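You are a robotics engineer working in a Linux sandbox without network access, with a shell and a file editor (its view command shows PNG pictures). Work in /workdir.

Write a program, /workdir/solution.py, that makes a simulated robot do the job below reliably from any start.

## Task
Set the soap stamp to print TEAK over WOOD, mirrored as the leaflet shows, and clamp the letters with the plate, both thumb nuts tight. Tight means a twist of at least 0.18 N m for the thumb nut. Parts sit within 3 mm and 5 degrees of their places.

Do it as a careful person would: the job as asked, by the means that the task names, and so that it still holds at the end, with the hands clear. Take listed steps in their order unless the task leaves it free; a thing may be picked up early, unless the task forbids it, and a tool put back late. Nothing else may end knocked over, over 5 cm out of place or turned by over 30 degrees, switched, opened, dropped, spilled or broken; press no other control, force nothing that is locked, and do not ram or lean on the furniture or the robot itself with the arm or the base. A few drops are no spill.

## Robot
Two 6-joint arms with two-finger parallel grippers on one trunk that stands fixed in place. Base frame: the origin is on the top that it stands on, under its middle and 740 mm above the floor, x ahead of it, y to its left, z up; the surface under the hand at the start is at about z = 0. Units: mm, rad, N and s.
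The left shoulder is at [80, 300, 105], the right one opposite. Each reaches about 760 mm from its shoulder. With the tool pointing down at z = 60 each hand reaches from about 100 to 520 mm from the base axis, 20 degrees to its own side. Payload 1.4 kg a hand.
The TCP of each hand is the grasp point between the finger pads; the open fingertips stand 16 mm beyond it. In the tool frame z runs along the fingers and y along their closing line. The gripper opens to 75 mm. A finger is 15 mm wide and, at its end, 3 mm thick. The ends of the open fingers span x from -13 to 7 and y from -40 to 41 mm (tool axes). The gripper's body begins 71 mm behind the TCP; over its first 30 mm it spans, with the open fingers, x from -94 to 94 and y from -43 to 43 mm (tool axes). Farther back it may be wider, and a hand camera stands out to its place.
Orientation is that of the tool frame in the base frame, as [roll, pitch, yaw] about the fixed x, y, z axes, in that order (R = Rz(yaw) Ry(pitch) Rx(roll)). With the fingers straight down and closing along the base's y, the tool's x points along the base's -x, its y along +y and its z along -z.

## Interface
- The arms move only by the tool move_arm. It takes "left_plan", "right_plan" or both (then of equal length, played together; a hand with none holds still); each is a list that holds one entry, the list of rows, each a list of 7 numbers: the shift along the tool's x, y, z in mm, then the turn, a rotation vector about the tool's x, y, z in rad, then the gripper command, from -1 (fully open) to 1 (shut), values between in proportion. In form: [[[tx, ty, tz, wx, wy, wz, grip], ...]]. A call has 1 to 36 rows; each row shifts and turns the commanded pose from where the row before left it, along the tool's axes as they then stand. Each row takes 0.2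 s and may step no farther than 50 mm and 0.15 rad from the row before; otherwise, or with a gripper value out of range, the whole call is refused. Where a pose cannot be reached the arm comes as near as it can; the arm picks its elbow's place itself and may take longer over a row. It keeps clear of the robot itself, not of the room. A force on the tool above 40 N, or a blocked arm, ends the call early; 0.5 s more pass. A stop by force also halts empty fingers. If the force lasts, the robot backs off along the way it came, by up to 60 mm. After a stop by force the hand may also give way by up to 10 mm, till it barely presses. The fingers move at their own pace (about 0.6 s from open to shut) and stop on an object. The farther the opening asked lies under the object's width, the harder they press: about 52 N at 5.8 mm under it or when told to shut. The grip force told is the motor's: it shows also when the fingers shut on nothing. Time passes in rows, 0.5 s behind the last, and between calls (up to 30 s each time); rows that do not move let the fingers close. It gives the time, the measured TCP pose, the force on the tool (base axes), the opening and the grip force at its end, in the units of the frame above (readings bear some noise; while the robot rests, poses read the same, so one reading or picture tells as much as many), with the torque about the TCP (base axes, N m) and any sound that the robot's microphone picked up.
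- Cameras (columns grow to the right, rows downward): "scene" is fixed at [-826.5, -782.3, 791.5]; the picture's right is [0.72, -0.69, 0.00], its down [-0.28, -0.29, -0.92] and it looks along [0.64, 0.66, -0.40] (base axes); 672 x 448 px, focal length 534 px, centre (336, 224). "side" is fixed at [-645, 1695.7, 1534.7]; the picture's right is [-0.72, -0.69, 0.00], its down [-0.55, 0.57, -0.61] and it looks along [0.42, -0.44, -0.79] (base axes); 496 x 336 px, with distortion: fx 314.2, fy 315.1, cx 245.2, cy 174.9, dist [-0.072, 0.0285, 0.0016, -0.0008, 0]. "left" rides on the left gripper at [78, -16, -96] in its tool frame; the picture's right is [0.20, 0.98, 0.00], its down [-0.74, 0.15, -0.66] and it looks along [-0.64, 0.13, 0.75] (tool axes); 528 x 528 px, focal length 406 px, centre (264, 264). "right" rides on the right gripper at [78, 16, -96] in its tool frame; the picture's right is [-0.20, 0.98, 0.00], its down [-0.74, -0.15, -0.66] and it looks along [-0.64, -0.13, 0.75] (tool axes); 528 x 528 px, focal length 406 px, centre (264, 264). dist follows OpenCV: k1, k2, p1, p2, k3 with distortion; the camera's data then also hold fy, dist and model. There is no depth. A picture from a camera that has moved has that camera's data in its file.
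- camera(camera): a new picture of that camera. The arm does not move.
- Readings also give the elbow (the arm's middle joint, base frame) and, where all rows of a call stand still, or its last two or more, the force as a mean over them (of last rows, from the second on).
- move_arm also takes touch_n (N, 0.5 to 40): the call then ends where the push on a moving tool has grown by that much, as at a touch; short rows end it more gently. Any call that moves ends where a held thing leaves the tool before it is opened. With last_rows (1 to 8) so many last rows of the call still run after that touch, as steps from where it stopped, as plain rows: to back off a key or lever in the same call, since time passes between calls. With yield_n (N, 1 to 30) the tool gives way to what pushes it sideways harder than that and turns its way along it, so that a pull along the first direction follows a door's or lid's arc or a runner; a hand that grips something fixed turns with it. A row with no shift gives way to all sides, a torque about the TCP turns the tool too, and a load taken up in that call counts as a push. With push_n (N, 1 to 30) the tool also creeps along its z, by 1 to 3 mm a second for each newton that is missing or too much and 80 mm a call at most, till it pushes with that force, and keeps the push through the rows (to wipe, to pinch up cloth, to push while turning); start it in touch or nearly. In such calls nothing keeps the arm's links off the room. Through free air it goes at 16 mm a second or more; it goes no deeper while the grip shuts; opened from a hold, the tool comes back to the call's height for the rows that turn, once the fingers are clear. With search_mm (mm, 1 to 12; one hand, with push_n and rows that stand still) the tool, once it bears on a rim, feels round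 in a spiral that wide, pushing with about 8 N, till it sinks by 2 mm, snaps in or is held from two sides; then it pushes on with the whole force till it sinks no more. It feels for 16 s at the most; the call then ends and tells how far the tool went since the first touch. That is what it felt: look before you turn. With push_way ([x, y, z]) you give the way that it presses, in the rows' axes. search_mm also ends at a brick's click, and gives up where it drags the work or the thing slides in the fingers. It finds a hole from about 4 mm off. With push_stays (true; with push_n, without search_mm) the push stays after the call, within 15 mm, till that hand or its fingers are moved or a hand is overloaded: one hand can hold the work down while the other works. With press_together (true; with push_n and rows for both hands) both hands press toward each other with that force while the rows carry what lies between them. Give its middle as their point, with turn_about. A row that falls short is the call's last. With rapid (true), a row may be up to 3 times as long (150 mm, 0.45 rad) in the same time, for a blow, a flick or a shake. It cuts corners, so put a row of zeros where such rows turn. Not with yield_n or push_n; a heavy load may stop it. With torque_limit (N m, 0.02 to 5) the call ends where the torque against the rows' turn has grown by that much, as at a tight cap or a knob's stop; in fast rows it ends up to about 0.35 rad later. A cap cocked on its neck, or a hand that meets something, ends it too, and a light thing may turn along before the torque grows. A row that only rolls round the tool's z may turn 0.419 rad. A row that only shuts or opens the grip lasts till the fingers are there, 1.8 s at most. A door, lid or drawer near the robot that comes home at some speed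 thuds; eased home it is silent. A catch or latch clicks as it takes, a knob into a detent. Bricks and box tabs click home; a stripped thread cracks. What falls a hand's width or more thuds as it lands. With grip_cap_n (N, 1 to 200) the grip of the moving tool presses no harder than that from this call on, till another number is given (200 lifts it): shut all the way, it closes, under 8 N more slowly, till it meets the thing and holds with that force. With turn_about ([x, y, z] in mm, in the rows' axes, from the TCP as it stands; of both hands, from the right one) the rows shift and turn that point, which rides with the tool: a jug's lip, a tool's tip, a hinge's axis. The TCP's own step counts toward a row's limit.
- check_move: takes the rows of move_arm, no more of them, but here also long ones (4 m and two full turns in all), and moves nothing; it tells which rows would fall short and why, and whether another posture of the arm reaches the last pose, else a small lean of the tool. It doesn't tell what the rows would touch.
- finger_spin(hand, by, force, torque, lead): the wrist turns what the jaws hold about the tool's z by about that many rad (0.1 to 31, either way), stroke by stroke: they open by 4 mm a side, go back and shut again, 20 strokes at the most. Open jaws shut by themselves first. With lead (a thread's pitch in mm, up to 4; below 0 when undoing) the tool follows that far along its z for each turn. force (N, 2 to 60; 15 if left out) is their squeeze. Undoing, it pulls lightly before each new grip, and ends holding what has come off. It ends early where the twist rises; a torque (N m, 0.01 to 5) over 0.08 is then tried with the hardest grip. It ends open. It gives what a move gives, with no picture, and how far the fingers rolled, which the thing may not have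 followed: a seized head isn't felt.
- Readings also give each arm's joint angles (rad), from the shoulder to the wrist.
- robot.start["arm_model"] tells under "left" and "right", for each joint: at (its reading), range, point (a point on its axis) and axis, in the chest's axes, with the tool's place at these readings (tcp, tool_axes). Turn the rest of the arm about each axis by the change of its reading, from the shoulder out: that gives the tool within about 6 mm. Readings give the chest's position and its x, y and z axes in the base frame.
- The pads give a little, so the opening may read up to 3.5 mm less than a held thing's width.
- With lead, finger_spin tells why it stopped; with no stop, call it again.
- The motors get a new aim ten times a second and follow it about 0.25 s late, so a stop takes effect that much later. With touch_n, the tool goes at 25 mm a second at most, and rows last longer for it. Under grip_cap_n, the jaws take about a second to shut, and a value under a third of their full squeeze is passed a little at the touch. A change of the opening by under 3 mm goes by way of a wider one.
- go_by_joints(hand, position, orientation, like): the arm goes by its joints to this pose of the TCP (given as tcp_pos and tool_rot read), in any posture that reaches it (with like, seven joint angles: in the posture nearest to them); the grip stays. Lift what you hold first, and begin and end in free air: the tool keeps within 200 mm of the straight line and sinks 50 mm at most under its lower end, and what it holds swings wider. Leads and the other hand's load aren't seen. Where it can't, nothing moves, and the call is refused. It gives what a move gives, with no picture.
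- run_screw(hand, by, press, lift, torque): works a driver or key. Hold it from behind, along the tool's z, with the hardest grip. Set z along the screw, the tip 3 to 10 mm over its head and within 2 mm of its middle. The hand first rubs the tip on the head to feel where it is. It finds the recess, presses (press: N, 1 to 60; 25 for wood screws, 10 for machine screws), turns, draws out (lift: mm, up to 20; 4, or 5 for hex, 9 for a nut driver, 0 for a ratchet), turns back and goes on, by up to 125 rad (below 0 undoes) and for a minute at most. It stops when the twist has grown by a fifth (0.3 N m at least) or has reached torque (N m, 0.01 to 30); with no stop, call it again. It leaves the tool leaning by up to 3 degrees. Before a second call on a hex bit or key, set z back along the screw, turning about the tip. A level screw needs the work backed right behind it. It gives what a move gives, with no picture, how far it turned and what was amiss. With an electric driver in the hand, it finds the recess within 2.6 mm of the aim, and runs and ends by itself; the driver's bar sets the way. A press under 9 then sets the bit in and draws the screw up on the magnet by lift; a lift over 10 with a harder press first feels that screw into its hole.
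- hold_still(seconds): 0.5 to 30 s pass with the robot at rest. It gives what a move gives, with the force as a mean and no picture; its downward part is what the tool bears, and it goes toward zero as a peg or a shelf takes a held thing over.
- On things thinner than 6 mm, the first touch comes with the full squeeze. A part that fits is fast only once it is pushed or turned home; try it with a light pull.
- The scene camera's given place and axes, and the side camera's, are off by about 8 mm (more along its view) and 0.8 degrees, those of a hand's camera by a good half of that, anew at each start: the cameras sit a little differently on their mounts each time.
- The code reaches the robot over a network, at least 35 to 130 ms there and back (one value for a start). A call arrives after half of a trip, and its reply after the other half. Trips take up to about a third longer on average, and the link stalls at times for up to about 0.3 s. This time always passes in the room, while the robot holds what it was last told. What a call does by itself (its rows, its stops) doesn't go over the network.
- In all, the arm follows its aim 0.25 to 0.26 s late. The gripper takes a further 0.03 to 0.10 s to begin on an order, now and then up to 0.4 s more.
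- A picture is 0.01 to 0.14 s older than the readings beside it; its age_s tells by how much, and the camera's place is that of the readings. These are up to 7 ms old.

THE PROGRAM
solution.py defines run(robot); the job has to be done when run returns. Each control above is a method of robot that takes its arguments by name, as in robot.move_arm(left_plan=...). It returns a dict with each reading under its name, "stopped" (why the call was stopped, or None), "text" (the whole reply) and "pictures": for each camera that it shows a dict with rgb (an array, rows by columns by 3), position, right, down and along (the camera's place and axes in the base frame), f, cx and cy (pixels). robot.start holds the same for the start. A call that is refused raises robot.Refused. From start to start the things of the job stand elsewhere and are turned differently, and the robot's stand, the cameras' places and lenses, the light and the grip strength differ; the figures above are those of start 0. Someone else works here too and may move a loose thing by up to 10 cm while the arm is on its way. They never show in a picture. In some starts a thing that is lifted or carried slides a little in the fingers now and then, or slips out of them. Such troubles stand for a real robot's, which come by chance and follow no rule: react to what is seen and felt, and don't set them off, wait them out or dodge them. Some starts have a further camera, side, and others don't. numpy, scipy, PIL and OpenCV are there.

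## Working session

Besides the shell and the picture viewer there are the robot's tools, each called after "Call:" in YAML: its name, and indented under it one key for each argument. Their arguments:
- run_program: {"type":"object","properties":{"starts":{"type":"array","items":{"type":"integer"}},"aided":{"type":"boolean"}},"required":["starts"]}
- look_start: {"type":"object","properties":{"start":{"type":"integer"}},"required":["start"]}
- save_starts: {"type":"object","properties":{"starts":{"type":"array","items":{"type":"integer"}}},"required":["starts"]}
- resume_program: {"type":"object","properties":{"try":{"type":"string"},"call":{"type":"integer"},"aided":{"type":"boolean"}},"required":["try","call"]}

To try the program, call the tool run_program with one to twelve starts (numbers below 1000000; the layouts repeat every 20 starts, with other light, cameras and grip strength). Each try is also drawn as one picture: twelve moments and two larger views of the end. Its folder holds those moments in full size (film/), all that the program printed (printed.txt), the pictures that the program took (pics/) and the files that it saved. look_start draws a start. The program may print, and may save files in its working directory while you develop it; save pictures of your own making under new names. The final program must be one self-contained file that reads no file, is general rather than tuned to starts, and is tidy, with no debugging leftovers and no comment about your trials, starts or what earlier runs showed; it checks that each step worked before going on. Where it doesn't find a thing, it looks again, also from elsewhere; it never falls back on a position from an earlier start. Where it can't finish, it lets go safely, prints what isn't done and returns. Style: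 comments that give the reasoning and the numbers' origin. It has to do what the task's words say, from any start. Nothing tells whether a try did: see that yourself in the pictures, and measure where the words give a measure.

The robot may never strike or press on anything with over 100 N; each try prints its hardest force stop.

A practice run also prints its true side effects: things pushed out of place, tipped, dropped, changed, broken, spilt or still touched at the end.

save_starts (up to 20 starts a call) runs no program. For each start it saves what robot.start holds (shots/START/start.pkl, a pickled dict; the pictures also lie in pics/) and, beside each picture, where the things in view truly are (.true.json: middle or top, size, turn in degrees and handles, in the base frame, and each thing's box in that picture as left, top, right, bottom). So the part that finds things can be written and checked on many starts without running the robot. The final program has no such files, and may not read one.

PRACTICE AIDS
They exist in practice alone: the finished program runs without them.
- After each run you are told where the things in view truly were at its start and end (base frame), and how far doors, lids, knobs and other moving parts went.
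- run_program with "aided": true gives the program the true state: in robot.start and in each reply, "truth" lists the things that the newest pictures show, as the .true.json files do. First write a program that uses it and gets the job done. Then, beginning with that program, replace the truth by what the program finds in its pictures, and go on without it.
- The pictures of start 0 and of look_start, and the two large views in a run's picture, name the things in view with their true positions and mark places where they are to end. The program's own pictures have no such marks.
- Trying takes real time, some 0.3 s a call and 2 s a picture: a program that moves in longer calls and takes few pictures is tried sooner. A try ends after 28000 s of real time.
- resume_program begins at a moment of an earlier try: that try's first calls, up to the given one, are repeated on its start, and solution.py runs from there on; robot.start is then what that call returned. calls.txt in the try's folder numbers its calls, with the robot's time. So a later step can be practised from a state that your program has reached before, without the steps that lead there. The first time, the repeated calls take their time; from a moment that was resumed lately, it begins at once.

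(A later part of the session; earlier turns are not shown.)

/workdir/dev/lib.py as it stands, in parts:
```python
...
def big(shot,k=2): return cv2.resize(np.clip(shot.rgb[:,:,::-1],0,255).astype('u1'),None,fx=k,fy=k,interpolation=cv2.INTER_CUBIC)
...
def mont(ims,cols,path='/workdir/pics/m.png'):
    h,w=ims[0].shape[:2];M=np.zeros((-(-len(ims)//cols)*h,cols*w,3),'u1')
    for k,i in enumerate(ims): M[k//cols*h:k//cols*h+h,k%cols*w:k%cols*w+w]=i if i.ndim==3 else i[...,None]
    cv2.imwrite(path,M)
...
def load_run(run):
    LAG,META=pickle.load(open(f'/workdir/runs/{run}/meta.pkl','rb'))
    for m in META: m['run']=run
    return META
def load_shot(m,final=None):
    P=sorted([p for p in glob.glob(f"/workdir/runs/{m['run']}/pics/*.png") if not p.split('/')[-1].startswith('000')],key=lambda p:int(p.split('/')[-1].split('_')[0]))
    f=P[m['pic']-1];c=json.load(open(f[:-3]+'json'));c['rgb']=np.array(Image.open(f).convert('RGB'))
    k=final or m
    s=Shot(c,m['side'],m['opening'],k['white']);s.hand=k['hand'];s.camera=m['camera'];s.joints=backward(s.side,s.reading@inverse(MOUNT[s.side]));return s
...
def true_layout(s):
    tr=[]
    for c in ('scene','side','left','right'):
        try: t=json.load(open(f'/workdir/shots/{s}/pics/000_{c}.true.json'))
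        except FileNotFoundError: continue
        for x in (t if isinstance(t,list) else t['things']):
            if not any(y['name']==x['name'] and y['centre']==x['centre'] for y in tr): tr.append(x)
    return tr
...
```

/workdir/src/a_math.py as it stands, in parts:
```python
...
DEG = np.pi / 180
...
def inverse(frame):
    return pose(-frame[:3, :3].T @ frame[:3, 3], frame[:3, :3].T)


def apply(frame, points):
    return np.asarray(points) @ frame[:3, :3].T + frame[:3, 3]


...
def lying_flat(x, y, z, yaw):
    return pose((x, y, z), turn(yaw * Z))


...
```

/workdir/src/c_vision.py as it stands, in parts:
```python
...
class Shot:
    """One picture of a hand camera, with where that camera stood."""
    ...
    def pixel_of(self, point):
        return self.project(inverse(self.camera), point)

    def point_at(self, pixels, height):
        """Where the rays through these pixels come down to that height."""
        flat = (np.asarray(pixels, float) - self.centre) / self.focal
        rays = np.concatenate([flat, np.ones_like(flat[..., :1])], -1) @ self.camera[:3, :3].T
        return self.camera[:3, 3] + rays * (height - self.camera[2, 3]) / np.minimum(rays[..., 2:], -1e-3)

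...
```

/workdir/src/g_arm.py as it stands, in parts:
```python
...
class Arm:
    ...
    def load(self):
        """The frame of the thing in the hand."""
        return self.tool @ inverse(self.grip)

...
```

View /workdir/pics/m.png

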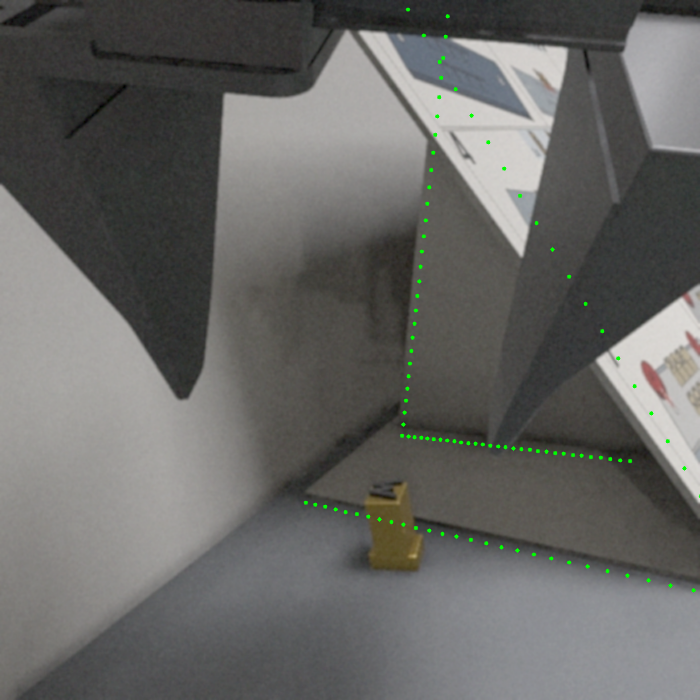

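```bash
cd /workdir; python3 - <<'E'
def dbg(*a):pass
exec(open('/workdir/dev/lib.py').read())
M=load_run('017_start28')
def onx(p,x,y,k,X0=-208):
    s=load_shot(M[p-1]);H=inverse(M[p-1]['holder']);u=527-np.array([x,y])*528/k
    a=apply(H,s.camera[:3,3]);b=apply(H,s.point_at(u,0.));q=a+(b-a)*(X0-a[0])/(b[0]-a[0])+24.2*Z;return q.round(),round(np.degrees(np.arctan2(q[1]-138,q[2])),1),a.round()
print(onx(59,362,35,700),onx(59,524,240,700),onx(59,352,35,700),onx(59,520,255,700),onx(59,699,500,700))
print(onx(62,399,170,400),onx(62,160,399,400))
print(onx(59,428,150,700,-120),onx(59,398,415,700,-120))
ims=[]
for s_ in (1,12,16,10):
    S=pickle.load(open(f'/workdir/shots/{s_}/start.pkl','rb'));p=S['pictures']['scene'];s=Shot(p,'left',75,np.ones(3));im=big(s,2)
    h=[t for t in true_layout(s_) if t['name']=='type holder'][0];H=lying_flat(*h['centre'][:2],0,h['yaw']*DEG)
    for y,c in((262,(0,255,0)),(291,(0,255,255)),(323,(0,0,255))):
        for q in s.pixel_of(apply(H,np.linspace((210,138,0),(210,y,265),12))): cv2.circle(im,tuple((q*2).astype(int)),2,c,-1)
    u=(s.pixel_of(apply(H,(210,220,130)))*2).astype(int);ims.append(cv2.getRectSubPix(im,(300,300),(float(u[0]),float(u[1]))))
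mont(ims,4)
E
```

```text
(array([-208.,  251.,  199.]), np.float64(29.6), array([-388.,  143.,  120.])) (array([-208.,  203.,  122.]), np.float64(27.9), array([-388.,  143.,  120.])) (array([-208.,  255.,  201.]), np.float64(30.3), array([-388.,  143.,  120.])) (array([-208.,  205.,  117.]), np.float64(29.5), array([-388.,  143.,  120.])) (array([-208.,  156.,   33.]), np.float64(27.7), array([-388.,  143.,  120.]))
(array([-208.,  155.,  237.]), np.float64(4.1), array([-222.,   29.,  240.])) (array([ -208.,  1239., -2349.]), np.float64(154.9), array([-222.,   29.,  240.]))
(array([-120.,  277.,  164.]), np.float64(40.3), array([-388.,  143.,  120.])) (array([-120.,  324.,   10.]), np.float64(86.8), array([-388.,  143.,  120.]))
```

View /workdir/pics/m.png

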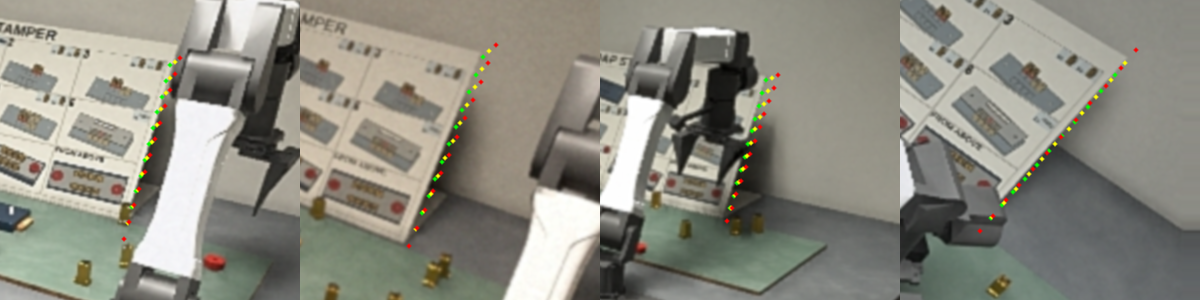

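```bash
cd /workdir && wc -l src/*.py && cat build.sh && cat src/a_math.py src/b_shapes.py
```

```text
    89 src/a_math.py
   130 src/b_shapes.py
   254 src/c_vision.py
    45 src/d_kin.py
   204 src/e_finding.py
   249 src/f_bench.py
   240 src/g_arm.py
   224 src/h_plan.py
   331 src/i_job.py
   376 src/j_steps.py
  2142 total
#!/bin/bash
# ./build.sh dev|final
cd /workdir
if [ "$1" = final ]; then cat src/[a-z]_*.py | grep -v '#DBG' > solution.py; else cat src/[a-z]_*.py dev/hook.py $2 > solution.py; fi
python3 -c "
import time;t=time.time()
import solution;print('built',round(time.time()-t,1),'s')"
import collections
import contextlib
import itertools

import cv2
import numpy as np
from scipy.optimize import least_squares
from scipy.spatial import ConvexHull
from scipy.spatial.transform import Rotation

DEG = np.pi / 180
X, Y, Z = np.eye(3)


# ----------------------------------------------------------------------------------------------
# Poses: 4 x 4 matrices, in mm and rad
# ----------------------------------------------------------------------------------------------

def turn(vector):
    return cv2.Rodrigues(np.array(vector, float))[0]


def turn_vector(matrix):
    return Rotation.from_matrix(matrix[:3, :3]).as_rotvec()


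def pose(position=(0, 0, 0), rotation=np.eye(3)):
    result = np.eye(4)
    result[:3, :3], result[:3, 3] = rotation, position
    return result


def inverse(frame):
    return pose(-frame[:3, :3].T @ frame[:3, 3], frame[:3, :3].T)


def apply(frame, points):
    return np.asarray(points) @ frame[:3, :3].T + frame[:3, 3]


def nudged(frame, step):
    """The frame shifted by step[:3] and turned by step[3:], both in its own axes."""
    return frame @ pose(step[:3], turn(step[3:]))


def difference(frame, other):
    """The step that nudges frame into other."""
    between = inverse(frame) @ other
    return np.r_[between[:3, 3], turn_vector(between)]


def shifted(frame, offset):
    return pose(frame[:3, 3] + offset, frame[:3, :3])


def turn_about(point, vector):
    return pose(point, turn(vector)) @ pose(-point)


def lying_flat(x, y, z, yaw):
    return pose((x, y, z), turn(yaw * Z))


def spun(frame, angle):
    return frame @ pose(rotation=turn(angle * Z))


def ramp(value, low, high):
    """0 at low, 1 at high and beyond."""
    return np.clip((value - low) / (high - low), 0, 1)


def yaw_of(frame):
    return np.arctan2(frame[1, 0], frame[0, 0])


def unit(vector):
    return vector / np.maximum(np.linalg.norm(vector, axis=-1, keepdims=True), 1e-9)


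def norm(vector):
    return float(np.linalg.norm(vector))


def weights(*spreads):
    """Information matrix of independent errors with these standard deviations."""
    return np.diag(1 / np.square(np.array(spreads, float)))


# ----------------------------------------------------------------------------------------------
# The parts. All sizes were measured in hand-camera pictures.
# The holder's frame lies in the middle of its top face: x to the reader's right, y towards the
# leaflet. A block's frame lies in the middle of its sole, y towards the top of its letter. The
# frames of the plate and of a nut lie in the middle of the underside.
# ----------------------------------------------------------------------------------------------

BOARD_TOP, BOARD_SIZE, BOARD_Y = 9.0, (850.0, 300.0), -30.0
HOLDER_TOP, HOLDER_SIZE = 24.2, (184.0, 72.0, 15.2)
POCKET_SIZE, POCKET_DEPTH, PITCH, ROW_Y = (15.8, 20.8), 7.0, 18.0, 17.0
STUD_X, STUD_TOP = 74.0, 15.0
BODY, BODY_TOP, FOOT, FOOT_TOP, LETTER_TOP = 15.0, 32.0, 20.0, 7.0, 34.5
PLATE_SIZE, WINDOW_SIZE, HOLE = (180.0, 58.0, 5.0), (71.8, 16.6), 7.3
PLATE_SEAT = 1.0        # the plate lies on the blocks' feet
RESTS_X, RESTS_Y, RESTS_TOP = 54.0, -115.0, 19.0
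NUT_RADIUS, NUT_HEIGHT, COLLAR_RADIUS, COLLAR_HEIGHT, BORE = 14.0, 16.0, 8.0, 5.0, 6.0
FLAT, NUT_WIDTH = 30 * DEG, 27.0        # a nut's wheel has twelve flats
NUT_OPENING = 36.0      # the fingers pass round the wheel, and clear of the letters
TIGHT = 0.35            # N m: twice what is asked, since torques are only reckoned from the motors
THREAD = 1.0            # mm a turn: the studs are M6
NUT_TURNS = 6 * 2 * np.pi               # a nut slips 3 mm onto its stud, and is then 6 mm over the plate
LEAFLET_Y, LEAFLET_WIDTH, LEAFLET_HEIGHT, LEAFLET_LEAN = 138.0, 420.0, 265.0, 25 * DEG
WALL_Y = 335.0

# Mirrored, each word runs from right to left, and the first word lies in the far row. This is
# also the order of the leaflet's steps.
SLOTS = [(letter, (1.5 - place) * PITCH, row * ROW_Y)
         for word, row in (("TEAK", 1), ("WOOD", -1)) for place, letter in enumerate(word)]

OUTLINE, RIM = range(2)             # kinds of edge: convex, or round an opening


def rectangle(x, y, width, depth):
    return [(x + i * width / 2, y + j * depth / 2) for i, j in ((-1, -1), (1, -1), (1, 1), (-1, 1))]


def polygon(x, y, radius, corners):
    angles = np.arange(corners) * 2 * np.pi / corners
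    return np.c_[x + radius * np.cos(angles), y + radius * np.sin(angles)]


class Shape:
    """A part made of upright prisms, with points along its edges for matching it to pictures."""

    def __init__(self, colour, prisms, openings=(), step=2.0, unseen=()):
        self.colour = colour
        self.solids = [np.array([(*corner, z) for z in (low, high) for corner in outline])
                       for outline, low, high in prisms]
        self.planes = [np.unique(ConvexHull(solid).equations.round(5), axis=0)
                       for solid in self.solids]
        self.corners = np.vstack([*self.solids, *unseen])
        self.middle = (self.corners.min(0) + self.corners.max(0)) / 2
        rows = []
        for outline, low, high in prisms:
            rows += self._ring(outline, high, Z, OUTLINE, step) + self._ring(outline, low, -Z, OUTLINE, step)
            normals = self._normals(outline)
            for i, corner in enumerate(outline):
                rows += self._line((*corner, low), (*corner, high), normals[i - 1], normals[i], OUTLINE, step)
        for outline, z in openings:
            rows += self._ring(outline, z, Z, RIM, step)
        self.edges = np.array(rows)
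        # Where one prism stands on another, the edges between them are no part of the outline.
        below = self.edges[:, :3] + 0.2 * self.edges[:, 6:9] - 0.2 * self.edges[:, 9:12]
        self.edges = self.edges[~self.contains(below) | (self.edges[:, 12] == RIM)]

    @staticmethod
    def _normals(outline):
        along = unit(np.roll(outline, -1, 0) - np.array(outline))
        return np.c_[along[:, 1], -along[:, 0], np.zeros(len(along))]

    def _ring(self, outline, z, face, kind, step):
        walls = self._normals(outline) * (-1 if kind == RIM else 1)
        return [row for i, wall in enumerate(walls) for row in self._line(
            (*outline[i], z), (*outline[(i + 1) % len(walls)], z), face, wall, kind, step)]

    @staticmethod
    def _line(start, end, face, other_face, kind, step):
        """Rows of point, direction, the normals of both faces and kind; none right at a corner."""
        start, end = np.array(start, float), np.array(end, float)
        length = norm(end - start)
        count, spare = max(1, round(length / step)), min(0.6, 0.2 * length)
        places = spare + (np.arange(count) + 0.5) / count * (length - 2 * spare)
        return [np.r_[start + unit(end - start) * place, unit(end - start), face, other_face, kind]
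                for place in places]

    def contains(self, points):
        return np.any([(points @ p[:, :3].T + p[:, 3] < 0).all(1) for p in self.planes], axis=0)

    def meets(self, eye, points, beyond=False):
        """Whether the rays from the eye enter the part before these points (or at all)."""
        hit = np.zeros(len(points), bool)
        for planes in self.planes:
            start = planes[:, :3] @ eye + planes[:, 3] + 0.05
            rate = (points - eye) @ planes[:, :3].T
            crossing = -start / np.where(np.abs(rate) < 1e-9, 1e-9, rate)
            enters = np.where(rate < 0, crossing, 0).max(1)
            leaves = np.where(rate >= 0, crossing, np.inf).min(1)
            hit |= (enters < leaves) & (beyond | (enters < 0.997))
        return hit


def holder_shape():
    length, depth, height = HOLDER_SIZE
    shape = Shape("blue", [(rectangle(0, 0, length, depth), -height, 0)],
                  [(rectangle(x, y, *POCKET_SIZE), 0) for _, x, y in SLOTS], step=3.5)
    # Wooden stops hide the middle of each side up to 8.5 mm under the top face.
    edges = shape.edges
    behind_stop = (edges[:, 8] < -0.5) & ((np.abs(edges[:, 0]) < 54) | (np.abs(edges[:, 1]) < 23))
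    edges[behind_stop, :3] += 0.5 * edges[behind_stop, 9:12] + (height - 8.5) * Z
    return shape


def plate_shape():
    length, depth, height = PLATE_SIZE
    openings = [(outline, height) for side in (-1, 1) for outline in (
        rectangle(0, side * ROW_Y, *WINDOW_SIZE), polygon(side * STUD_X, 0, HOLE / 2, 12))]
    return Shape("steel", [(rectangle(0, 0, length, depth), 0, height)], openings, step=3.0)


HOLDER = holder_shape()
PLATE = plate_shape()
# Its rounded edges make a block look 0.6 mm slimmer than it is.
BLOCK = Shape("brass", [(rectangle(0, 0, BODY - 0.6, FOOT - 0.6), 0.2, FOOT_TOP),
                        (rectangle(0, 0, BODY - 0.6, BODY - 0.6), FOOT_TOP, BODY_TOP)], step=1.6)
# A nut is a red wheel on a steel collar, which the wheel hides from above.
NUT = Shape("red", [(polygon(0, 0, NUT_RADIUS, 12), COLLAR_HEIGHT, NUT_HEIGHT)],
            [(polygon(0, 0, BORE / 2, 12), NUT_HEIGHT)], step=2.4,
            unseen=[np.c_[polygon(0, 0, COLLAR_RADIUS, 8), np.zeros(8)]])
```

```bash
cd /workdir && cat src/f_bench.py
```

```text
# ----------------------------------------------------------------------------------------------
# What is known to lie on the bench
# ----------------------------------------------------------------------------------------------

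SEARCH_RANGE = 370.0        # mm from the camera, within which no part is overlooked


def hand_points(opening):
    """Points all over the hand (tool frame), each with the room that it needs in a fourth column.

    The room grows away from the fingertips, since the hand's tilt is only known to 2 degrees or so.
    """
    points = []
    sections = FINGER_SECTIONS[::-1]
    for z in (16, 13, 9, 5, 0, -6, -13, -21, -32, -45, -58):
        far, near, thick = (np.interp(z, sections[:, 0], sections[:, i]) for i in (1, 2, 3))
        points += [(x, sign * (opening / 2 + outwards), z, (16 - z) / 30) for sign in (-1, 1)
                   for x in np.linspace(far, near, 4 if z > -10 else 5) for outwards in (0, thick)]
    points += [(x, y, -71, 4) for x in np.linspace(-94, 94, 13) for y in np.linspace(-43, 43, 6)]
    points += [(x, y, z, 6) for x in (-94, -47, 0, 47, 98) for y in (-43, 0, 43) for z in (-101, -135)]
    points += [(*-WRIST_TO_TCP, 85)]        # the wrist, whose motor stands out
    return np.array(points)


def placed(tool, points):
    return np.c_[apply(tool, points[:, :3]), points[:, 3]]


def clearance(points):
    """Room between such points and the table."""
    return (points[:, 2] - points[:, 3]).min()


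class Thing:
    """A block, a nut or the plate."""

    def __init__(self, shape, frame):
        self.shape, self.frame, self.worth = shape, frame, 0.0
        self.votes = np.zeros((len(LETTERS), 4))        # for each letter at each quarter turn of the frame
        self.in_place = False       # put where it is to end
        self.looks = []             # poses of the tool from which it was looked at closely
        self.bad_grips = []         # arms and poses of the tool with which it could not be taken

    @property
    def middle(self):
        return apply(self.frame, self.shape.middle)

    @property
    def upright(self):
        return self.frame[2, 2] > 0.97

    @property
    def letter(self):
        return LETTERS[self.votes.max(1).argmax()] if self.votes.any() else None

    @property
    def symmetric(self):
        return self.letter in ("O", "N", "I")

    @property
    def lead(self):
        """By how much its letter, this way round, leads all other readings."""
        rivals = self.votes.copy()
        rivals[self.votes.max(1).argmax(), ::2 if self.symmetric else 4] = 0
        return self.votes.max() - rivals.max()

    @property
    def known(self):
        return self.shape is not BLOCK or self.lead > SURE

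    def absorb(self, sighting, newest_counts=False):
        """Takes over what a picture shows, where that is better than what was known."""
        count = {BLOCK: 4 if sighting.frame[2, 2] > 0.9 else 2, NUT: 12, PLATE: 2}[self.shape]
        twins = [spun(sighting.frame, 2 * np.pi * i / count) for i in range(count)]
        steps = int(np.argmin([norm(difference(self.frame, twin)[3:]) for twin in twins]))
        alike = norm(difference(self.frame, twins[steps])[3:]) < 0.5
        if newest_counts or sighting.worth > 0.9 * self.worth:
            self.frame, self.worth = twins[steps], sighting.worth
            self.votes *= alike
        elif not alike:
            return
        if self.shape is BLOCK:
            # Older votes fade, so that good views can overrule them.
            self.votes *= 1 - 0.1 * min(sighting.votes.max(), 2)
            self.votes += np.roll(sighting.votes, -steps * 4 // count, 1)
            best = self.votes[self.votes.max(1).argmax()]
            quarter = int((best[:2] + best[2:] if self.symmetric else best).argmax())
            self.frame, self.votes = spun(self.frame, quarter * np.pi / 2), np.roll(self.votes, -quarter, 1)


class Bench:
    """The fixtures, placed by the holder's frame, and the loose things among them."""

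    def __init__(self):
        self.holder, self.things = None, []
        # Boxes, as frame and half sizes, and how far they are padded. The robot refuses to bring a
        # hand within 70 mm of the axis of an arm's base.
        self.fixtures = [(pose(), (56, 56, 100), 0), (pose(-75 * X), (45, 35, 600), 0)]      # the mast
        self.fixtures += [(pose(base * (1, 1, 0)), (0, 0, 100), 76) for base in BASE.values()]
        # The places to search: all within the arms' reach.
        self.cells = np.array([(x, y, 20.0) for x in range(80, 720, 30) for y in range(-540, 541, 30)
                               if np.hypot(x - 60, abs(y) - 300) < 680])
        self.searched = np.zeros(len(self.cells), bool)
        self.last_loss = np.array([350.0, 0, 0])        # a search spreads from here

    def search_anew(self, around=None):
        room = self.obstacles(fixtures_only=True)
        self.searched = np.array([room(np.r_[cell + 20 * Z, 0][None]) < 8 for cell in self.cells])
        self.last_loss = self.last_loss if around is None else around
        for thing in self.things:
            thing.looks = thing.looks[-1:]

    def set_holder(self, frame):
        self.holder = frame
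        self.leaflet = frame @ pose((0, LEAFLET_Y, -HOLDER_TOP), turn(-LEAFLET_LEAN * X))
        length, depth, height = HOLDER_SIZE
        slope = LEAFLET_HEIGHT / np.cos(LEAFLET_LEAN)
        boxes = [((0, BOARD_Y, -HOLDER_TOP), (BOARD_SIZE[0] / 2, BOARD_SIZE[1] / 2, BOARD_TOP)),
                 (-height * Z, (length / 2, depth / 2, height)),
                 (-height * Z, (length / 2 + 12, 22, 7)), (-height * Z, (52, depth / 2 + 12, 7)),      # its stops
                 ((0, LEAFLET_Y + 125, 0), (LEAFLET_WIDTH / 2 + 6, 75, 110)),       # the leaflet's stand
                 ((0, WALL_Y + 100, 0), (2000, 100, 2000))]
        for side in (-1, 1):
            boxes += [(side * STUD_X * X, (3, 3, STUD_TOP)), ((side * RESTS_X, RESTS_Y, -HOLDER_TOP), (6, 46, RESTS_TOP))]
        self.fixtures[4:] = [(frame @ pose(middle), half, 0) for middle, half in boxes]
        self.fixtures += [(self.leaflet @ pose((0, 35, slope / 2)), (LEAFLET_WIDTH / 2, 35, slope / 2), 6)]

    @property
    def on_rests(self):
        return self.holder @ pose((0, RESTS_Y, RESTS_TOP - HOLDER_TOP))

    def ground_at(self, point):
        """Height of what a thing would rest on there."""
        for plate in self.all(PLATE):
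            if (np.abs(apply(inverse(plate.frame), point)[:2]) < PLATE.corners.max(0)[:2] - 4).all():
                return plate.frame[2, 3] + PLATE_SIZE[2]
        x, y, _ = apply(inverse(self.holder), point)
        if abs(x) < HOLDER_SIZE[0] / 2 - 4 and abs(y) < HOLDER_SIZE[1] / 2 - 4:
            return HOLDER_TOP
        return BOARD_TOP if self.inside_board(point) > 0 else 0.0

    def at_rest(self, thing, eye):
        """The thing's frame, brought down to the ground along the line of sight if it is near it."""
        frame = thing.frame
        if thing.upright:
            level = turn(np.cross(frame[:3, 2], Z)) @ frame[:3, :3]
            frame = pose(thing.middle - level @ thing.shape.middle, level)
        gap = apply(frame, thing.shape.corners)[:, 2].min() - self.ground_at(thing.middle)
        ray = unit(thing.middle - eye)
        return shifted(frame, ray * gap / max(-ray[2], 0.5)) if abs(gap) < 4.5 else frame

    def inside_board(self, point):
        return (np.array(BOARD_SIZE) / 2 - np.abs(apply(inverse(self.holder), point)[:2] - (0, BOARD_Y))).min()

    def all(self, shape):
        return [thing for thing in self.things if thing.shape is shape]

    def loose(self, shape):
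        return [thing for thing in self.all(shape) if not thing.in_place]

    def obstacles(self, ignoring=None, fixtures_only=False):
        """Returns a function that gives the least room left round points of four columns."""
        boxes = list(self.fixtures)
        for thing in self.things:
            if thing is not ignoring and not fixtures_only:
                solids = thing.shape.solids if thing.shape is BLOCK else [thing.shape.corners]
                boxes += [(thing.frame @ pose((s.max(0) + s.min(0)) / 2), np.ptp(s, axis=0) / 2, 0.3) for s in solids]
        frames, halves, paddings = (np.array(column, float) for column in zip(*boxes))
        into = np.linalg.inv(frames)[:, :3]

        def room(points):
            middle = points[:, :3].mean(0)
            extent = np.linalg.norm(points[:, :3] - middle, axis=1).max() + points[:, 3].max() + 30
            near = (np.abs(into[..., :3] @ middle + into[..., 3]) - halves).max(1) - paddings < extent
            beyond = np.abs(into[near, :, :3] @ points[:, :3].T + into[near, :, 3:]) - halves[near, :, None]
            distance = np.linalg.norm(np.maximum(beyond, 0), axis=1) + np.minimum(beyond.max(1), 0) - paddings[near, None]
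            return (np.minimum(distance.min(0, initial=np.inf), points[:, 2]) - points[:, 3]).min()

        return room

    def behind_leaflet(self, eye, points):
        eye, points = apply(inverse(self.leaflet), eye), apply(inverse(self.leaflet), np.atleast_2d(points))
        crossing = eye + (points - eye) * eye[1] / np.minimum(eye[1] - points[:, 1:2], -1e-6)
        return (points[:, 1] > -5) & (np.abs(crossing[:, 0]) < LEAFLET_WIDTH / 2 + 15)

    def take_in(self, shot, view, target=None):
        """Brings the things up to date with a picture. Returns whether it shows the target."""
        eye, found = shot.camera[:3, 3], False
        if target in self.loose(PLATE):
            sighting = find_plate(shot, view, target.frame)
            found = sighting is not None
            if found:
                target.absorb(sighting, True)
        for shape in (BLOCK, NUT):
            unseen = self.loose(shape)
            settled = [thing for thing in self.all(shape) if thing.in_place]
            if target in unseen:
                sighting = sight(shot, shape, self.at_rest(target, eye), view)
                found = sighting.share > 0.7 and sighting.in_view > 0.5
                if found:
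                    target.absorb(sighting, True)
                    unseen.remove(target)
                    settled.append(target)
            rest = view & (shot.cover([(shot.seen_from_here(thing.frame), shape) for thing in settled], 13) == 0)
            for sighting in sorted(find_parts(shot, shape, rest, self.ground_at), key=lambda s: -s.worth):
                if (self.behind_leaflet(eye, sighting.middle)[0]
                        or any(norm(thing.middle - sighting.middle) < 15 for thing in settled)):
                    continue
                thing = min(unseen, key=lambda t: norm(t.middle - sighting.middle), default=None)
                # Errors of the camera's pose grow with the distance; so did those of the earlier sighting.
                if thing is None or norm(thing.middle - sighting.middle) > 14 + 0.04 * sighting.distance:
                    crowded = any(norm(t.middle - sighting.middle) < 16 for t in self.all(shape))
                    if sighting.merit < 0.6 or sighting.in_view < 0.6 or crowded:
                        continue
                    thing = Thing(shape, sighting.frame)
                    self.things.append(thing)
                else:
                    unseen.remove(thing)
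                trusted = thing is target and sighting.share > 0.5
                thing.absorb(sighting, trusted)
                found |= trusted
            self.forget_missing(shot, view, unseen)
        self.searched |= (shot.look_up(shot.well_inside(view & (glare(shot.rgb) < 1)), shot.pixel_of(self.cells))
                          & ~self.behind_leaflet(eye, self.cells)
                          & (np.linalg.norm(self.cells - eye, axis=1) < SEARCH_RANGE))
        return found

    def forget_missing(self, shot, view, things):
        """Drops things whose place is in plain view and shows nothing of their colour."""
        for thing in things:
            frame = shot.seen_from_here(thing.frame)
            place = view & (shot.paint(shot.blank(), frame, thing.shape.solids) > 0)
            whole = shot.look_up(view, shot.project(frame, thing.shape.edges[:, :3])).mean() > 0.85
            if whole and place.any() and norm(frame[:3, 3]) < 340:
                if (evidence_of(shot, thing.shape.colour, view)[place] > -0.1).mean() < 0.1:
                    self.things.remove(thing)
                    if thing.known:
                        self.search_anew(thing.middle)

    def free_spots(self, thing):
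        """Frames in which a thing can be set down: flat and empty, on the board or close beside it."""
        if thing.shape is PLATE:
            return np.array([self.on_rests, spun(self.on_rests, np.pi)])
        room = self.obstacles(thing)
        spots = [np.r_[cell[:2], self.ground_at(cell)] for cell in self.cells[self.cells[:, 0] < 480]
                 if abs(self.inside_board(cell)) > 24 and self.inside_board(cell) > -90]
        ring = np.c_[np.vstack([(0, 0), polygon(0, 0, 16, 6), polygon(0, 0, 32, 14)]), np.full(21, 6), np.zeros(21)]
        return np.array([lying_flat(*spot, yaw * DEG) for spot in spots
                         if spot[2] <= BOARD_TOP and room(ring + np.r_[spot, 0]) > 2.5 for yaw in range(0, 360, 15)])
```

```bash
cd /workdir && cat src/g_arm.py src/d_kin.py
```

```text
# ----------------------------------------------------------------------------------------------
# An arm
# ----------------------------------------------------------------------------------------------

TRAVEL_HEIGHT = 72.0        # for the lowest point in the hand: the set letters reach up to 53 mm
PAD = np.array([-1.5, 0.0, 11.0])       # middle of the part of the pads that grips, in the tool's frame
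SAFE_MARGIN = 0.035         # rad from a joint's limit; the commanded pose is known to about 0.01


# Where an arm truly is differs from its readings by offsets of the six joints, a nudge of the tool
# and a nudge of the whole arm. Gravity bends the shoulder down and tips the trunk a little.
USUAL_ERRORS = np.r_[0, 0.015, 0, 0, 0, 0, 1.3, 0, -1.5, 0, 0, 0, 0, 0, 0, 0, -0.014, 0]
ERROR_SPREADS = np.r_[[0.025] * 6, [0.8] * 3, [0.003] * 3, 5, 3, 2, 0.005, 0.01, 0.015]


class Setback(Exception):
    """A step went wrong, but can be begun anew."""


class Arm:
    """Poses are true ones, as well as the calibration knows them, unless they are called readings."""

    def __init__(self, robot, side, bench):
        self.robot, self.side, self.bench = robot, side, bench
        self.errors = USUAL_ERRORS
        self.hand, self.white = inverse(MOUNT[side]), np.ones(3)
        self.order = -1.0                   # the gripper's command
        self.held, self.grip = None, None   # the thing in the hand, and the tool's pose in its frame
        self.first_grip = None              # that pose as the fingers closed
        self.take_readings(robot.start)
        self.aim = self.reading             # the reading that the present command should give
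        self.astray = False                 # whether the last move ended far from its aim
        self.open_shot = None               # any picture with the fingers open

    def take_readings(self, reply):
        position, angles = reply[self.side + "_tcp_pos"], reply[self.side + "_tool_rot"]
        self.reading = pose(position, Rotation.from_euler("xyz", angles).as_matrix())
        self.width = reply[self.side + "_width"]
        self.force, self.torque = np.array(reply[self.side + "_ft_force"]), np.array(reply[self.side + "_torque"])

    def tool_at(self, joints, errors=None):
        errors = self.errors if errors is None else errors
        return nudged(nudged(np.eye(4), errors[12:]) @ forward(self.side, joints + errors[:6]), errors[6:12])

    def joints_for(self, tools):
        of_tool, of_arm = (inverse(nudged(np.eye(4), nudge)) for nudge in (self.errors[6:12], self.errors[12:]))
        return backward(self.side, of_arm @ tools @ of_tool) - self.errors[:6]

    @property
    def joints(self):
        return backward(self.side, self.reading)

    @property
    def tool(self):
        return self.tool_at(self.joints)

    @property
    def load(self):
        """The frame of the thing in the hand."""
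        return self.tool @ inverse(self.grip)

    @property
    def dropped(self):
        return self.held is not None and self.width < 6

    def closed_on(self, width):
        """The pads give: the opening may read up to 3.5 mm less than the width."""
        return -4.5 < self.width - width < 2

    @property
    def slid(self):
        """Whether the thing has moved so far in the fingers that it has to be taken anew."""
        return (norm(apply(self.grip, PAD) - apply(self.first_grip, PAD)) > 5.5
                or norm(difference(self.grip, self.first_grip)[3:]) > 14 * DEG)

    def margin(self, tools):
        joints = self.joints_for(tools)
        return np.minimum(joints - LOWEST, HIGHEST - joints).min(-1)

    def keeps_off_robot(self, tools):
        """Whether the forearm stays clear of the mast, and the hand of the other arm."""
        other = BASE[self.side][:2] * (1, -1)
        wrists = tools[..., :3, 3] - tools[..., :3, :3] @ WRIST_TO_TCP
        room = np.minimum(*(np.linalg.norm(place[..., :2] - other, axis=-1) for place in (wrists, tools[..., :3, 3])))
        return (room > 220) & (self.joints_for(tools)[..., 0] < 80 * DEG)

    def outline(self, opening=None):
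        """The points of the hand and of what it holds, in the tool's frame."""
        points = hand_points(self.width if opening is None else opening)
        if self.held is None:
            return points
        load = apply(inverse(self.grip), np.vstack([self.held.shape.corners, self.held.shape.edges[::5, :3]]))
        return np.vstack([points, np.c_[load, np.zeros(len(load))]])

    # Pictures

    def shoot(self):
        shot = Shot(self.robot.camera(camera=self.side)["pictures"][self.side], self.side, self.width, self.white)
        self.reading = shot.reading @ inverse(MOUNT[self.side])
        self.place_camera(shot)
        return shot

    def place_camera(self, shot):
        shot.hand = self.hand
        shot.joints = backward(self.side, shot.reading @ inverse(MOUNT[self.side]))
        shot.camera = self.tool_at(shot.joints) @ inverse(self.hand)

    # Moves

    def send(self, rows, pressing=False, **options):
        """Plays rows, 36 to a call. Returns the last reply; its "stopped" tells of an early end."""
        for start in range(0, len(rows), 36):
            part = [[float(value) for value in row] for row in rows[start:start + 36]]
            try:
                reply = self.robot.move_arm(**{self.side + "_plan": [part]}, **options)
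            except self.robot.Refused as refusal:
                raise Setback(refusal) from refusal
            self.take_readings(reply)
            way = [self.aim]
            for row in part:
                way += [nudged(way[-1], np.array(row[:6]) * share) for share in np.linspace(0, 1, 9)[1:]]
            if reply["stopped"]:    # the command stays on the rows' line, as far as the tool got
                self.aim = min(way, key=lambda there: norm(difference(there, self.reading) * (1, 1, 1, 300, 300, 300)))
                break
            self.aim = way[-1]
        # The soft joints come to rest about 1 mm off at random, and more with a load. So the aim
        # is drawn only part of the way to where they rest, unless the arm has found its own way.
        lag = difference(self.aim, self.reading)
        dbg("lag", self, lag, reply)  #DBG
        self.astray = norm(lag[:3]) > 14 or norm(lag[3:]) > 0.07
        self.aim = nudged(self.aim, lag * (1 if self.astray else 0 if pressing else 0.4))
        return reply

    def rows_through(self, readings, pace):
        """Rows from the commanded pose through these poses, slower at both ends. Pace is in mm a row."""
        poses = [self.aim, *readings]
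        steps = [difference(a, b) for a, b in zip(poses, poses[1:])]
        lengths = np.r_[0, np.cumsum([max(norm(s[:3]), 300 * norm(s[3:]), 1e-6) for s in steps])]
        marks = [0.0]
        while marks[-1] < lengths[-1]:
            marks.append(marks[-1] + min(pace, 6 + 0.7 * marks[-1], 4 + 0.45 * (lengths[-1] - marks[-1])))
        rows, here = [], self.aim
        for mark in np.array(marks[1:]) * lengths[-1] / marks[-1]:
            i = min(np.searchsorted(lengths, mark, side="right"), len(steps)) - 1
            there = nudged(poses[i], steps[i] * (mark - lengths[i]) / (lengths[i + 1] - lengths[i]))
            rows.append([*difference(here, there), self.order])
            here = there
        return rows

    def glide(self, *tools, pace=12.0, **options):
        """A short move in straight lines. Returns whether it ended at a limit of the torque."""
        if self.margin(np.array(tools)).min() < 0:
            raise Setback("that pose is out of reach")
        rows = self.rows_through([forward(self.side, self.joints_for(tool)) for tool in tools], pace)
        stopped = self.send(rows + [[0] * 6 + [self.order]], **options)["stopped"]
        if stopped and ("torque_limit" not in options or self.dropped):
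            raise Setback(stopped)
        return bool(stopped)

    def lift(self, height):
        points = np.zeros((1, 4))
        way = self.raised(self.joints, points, self.tool[2, 3] + height)
        self.send(self.rows_through([forward(self.side, joints) for joints in way[1:]], 12) + [[0] * 6 + [self.order]])
        if self.dropped:
            raise Setback("it has slipped out of the fingers")

    def relax(self):
        """Takes the command back to where the tool is, so that it presses on nothing."""
        self.glide(self.tool, pace=4, pressing=True)

    def order_opening(self, opening):
        """The fingers go to that opening during the next move."""
        self.order = float(np.clip(1 - opening / (FULL_OPENING / 2), -1, 1))

    def set_opening(self, opening):
        self.order_opening(opening)
        self.send([[0] * 6 + [self.order]], pressing=True)

    def raised(self, joints, points, height=TRAVEL_HEIGHT):
        """Joint angles step by step up to that height: straight up, or else from the shoulder."""
        way = [joints]
        while len(way) < 40:
            tool = self.tool_at(way[-1])
            lacking = height - clearance(placed(tool, points))
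            if lacking < 1:
                break
            higher = shifted(tool, min(lacking, 8) * Z)
            way.append(self.joints_for(higher) if self.margin(higher) > SAFE_MARGIN else way[-1] - (0, 0.015, 0, 0, 0, 0))
        return way

    def route(self, goal, opening=None):
        """Joint angles up, over and down to the goal that keep off all known things, or None."""
        points, room = self.outline(opening), self.bench.obstacles(self.held)
        # Within a few millimetres sideways there is no need to go up first.
        height = TRAVEL_HEIGHT if norm((goal - self.tool)[:2, 3]) > 45 or norm(difference(self.tool, goal)[3:]) > 0.3 else 0
        up, down = self.raised(self.joints, points, height), self.raised(self.joints_for(goal), points, height)[::-1]

        def room_at(joints):
            return room(placed(self.tool_at(joints), points))

        def drawn_in(joints, radius):
            middle = backward(self.side, pose(BASE[self.side] + (radius, 0, 50), DOWN))
            return np.r_[joints[0], middle[1:5], joints[5]]

        if any(room_at(joints) < min(1.0, room_at(end) - 1) for way, end in ((up, up[0]), (down, down[-1])) for joints in way):
            return None
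        needed = min(10, room_at(up[-1]) - 1, room_at(down[0]) - 1)
        detours = [[]] + [[drawn_in(joints, radius) for joints in ends] for radius in (300, 230, 150)
                          for ends in ([down[0]], [up[-1]], [up[-1], down[0]])]
        for detour in detours:
            corners, over = [up[-1], *detour, down[0]], []
            for a, b in zip(corners, corners[1:]):
                over += [self.raised(joints, points, height)[-1]
                         for joints in np.linspace(a, b, 2 + int(np.abs(b - a).max() / 0.05))[1:]]
            if all(room_at(joints) > needed for joints in over):
                return up[1:] + over + down[1:]
        return None

    def travel(self, goal, opening=None):
        way = self.route(goal, opening) if self.margin(goal) > 0 else None
        if way is None:
            raise Setback("there is no free way")
        rows = self.rows_through([forward(self.side, joints) for joints in way], 42.0 if self.held is None else 30.0)
        reply = self.send(rows + [[0] * 6 + [self.order]] * 2)
        if reply["stopped"] or self.astray:
            raise Setback(reply["stopped"] or "the arm does not get there")

    def facing(self, azimuth, radius, height):
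        """Fingers down, by the readings, at a place round the arm's base. The azimuth counts inwards."""
        swing = turn(HANDED[self.side] * azimuth * DEG * Z)
        reading = pose(BASE[self.side] * (1, 1, 0) + swing @ (radius, 0, height), swing @ DOWN)
        return self.tool_at(backward(self.side, reading))

    def park(self):
        """Out of the other arm's way, and clear of the work and of the wall."""
        room, points = self.bench.obstacles(), hand_points(FULL_OPENING)
        goal = max((self.facing(azimuth, 170, 160) for azimuth in (-40, -20, 0)),
                   key=lambda tool: min(10, room(placed(tool, points))))
        if norm(self.tool[:3, 3] - goal[:3, 3]) > 40:
            self.travel(goal)
# ----------------------------------------------------------------------------------------------
# The arms' geometry, from robot.start["arm_model"] taken back to zero angles
# ----------------------------------------------------------------------------------------------

BASE = {side: np.array([60.0, -300.0 * sign, 105.0]) for side, sign in HANDED.items()}
SHOULDER, UPPER_ARM, FOREARM, WRIST_DROP = 20.0, 264.0, np.array([245.0, 0, 60.0]), 74.0
WRIST_TO_TCP = np.array([44.0, 0, 166.3])
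LOWEST = np.array([-2.583, -1.536, 0.45, -1.536, 0.035, -2.059])      # at 0.24 the elbow is straight
HIGHEST = np.array([3.019, 2.059, 3.054, 1.536, 3.107, 2.059])
DOWN = np.diag([-1.0, 1.0, -1.0])       # fingers down, the camera looking along the base's x


def forward(side, joints):
    sign = HANDED[side]
    swing, shoulder, elbow, bend, lean, roll = joints
    pitch = turn((shoulder + elbow + bend - np.pi) * Y)
    wrist = (SHOULDER * X + turn(shoulder * Y) @ (UPPER_ARM * Z)
             + turn((shoulder + elbow - np.pi / 2) * Y) @ FOREARM - pitch @ (WRIST_DROP * Z))
    tool = pitch @ turn(-sign * (lean - np.pi / 2) * X) @ turn(-sign * roll * Z) @ DOWN
    return pose(BASE[side], turn(sign * swing * Z)) @ pose(wrist + tool @ WRIST_TO_TCP, tool)


def corner_angle(side, other_side, opposite):
    return np.arccos(np.clip((side ** 2 + other_side ** 2 - opposite ** 2) / (2 * side * other_side), -1, 1))


def backward(side, tool):
    """Joint angles for a tool pose, or for an array of them. Out of reach, the elbow is past its limit."""
    sign = HANDED[side]
    wrist = tool[..., :3, 3] - tool[..., :3, :3] @ WRIST_TO_TCP - BASE[side]
    swing = np.arctan2(wrist[..., 1], wrist[..., 0])
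    axes = tool[..., :3, :3] @ DOWN
    cos, sin = np.cos(swing)[..., None], np.sin(swing)[..., None]
    ahead, across = cos * axes[..., 0, :] + sin * axes[..., 1, :], cos * axes[..., 1, :] - sin * axes[..., 0, :]
    pitch = np.arctan2(ahead[..., 2], axes[..., 2, 2])
    lean, roll = -np.arcsin(np.clip(across[..., 2], -1, 1)), np.arctan2(across[..., 0], across[..., 1])
    out = np.hypot(wrist[..., 0], wrist[..., 1]) - SHOULDER + WRIST_DROP * np.sin(pitch)
    up = wrist[..., 2] + WRIST_DROP * np.cos(pitch)
    span, forearm = np.hypot(out, up), norm(FOREARM)
    shoulder = np.arctan2(out, up) - corner_angle(UPPER_ARM, span, forearm)
    elbow = np.pi - corner_angle(UPPER_ARM, forearm, span) + np.arctan2(FOREARM[2], FOREARM[0])
    return np.stack([sign * swing, shoulder, elbow, pitch + np.pi - shoulder - elbow,
                     np.pi / 2 - sign * lean, -sign * roll], -1)
```

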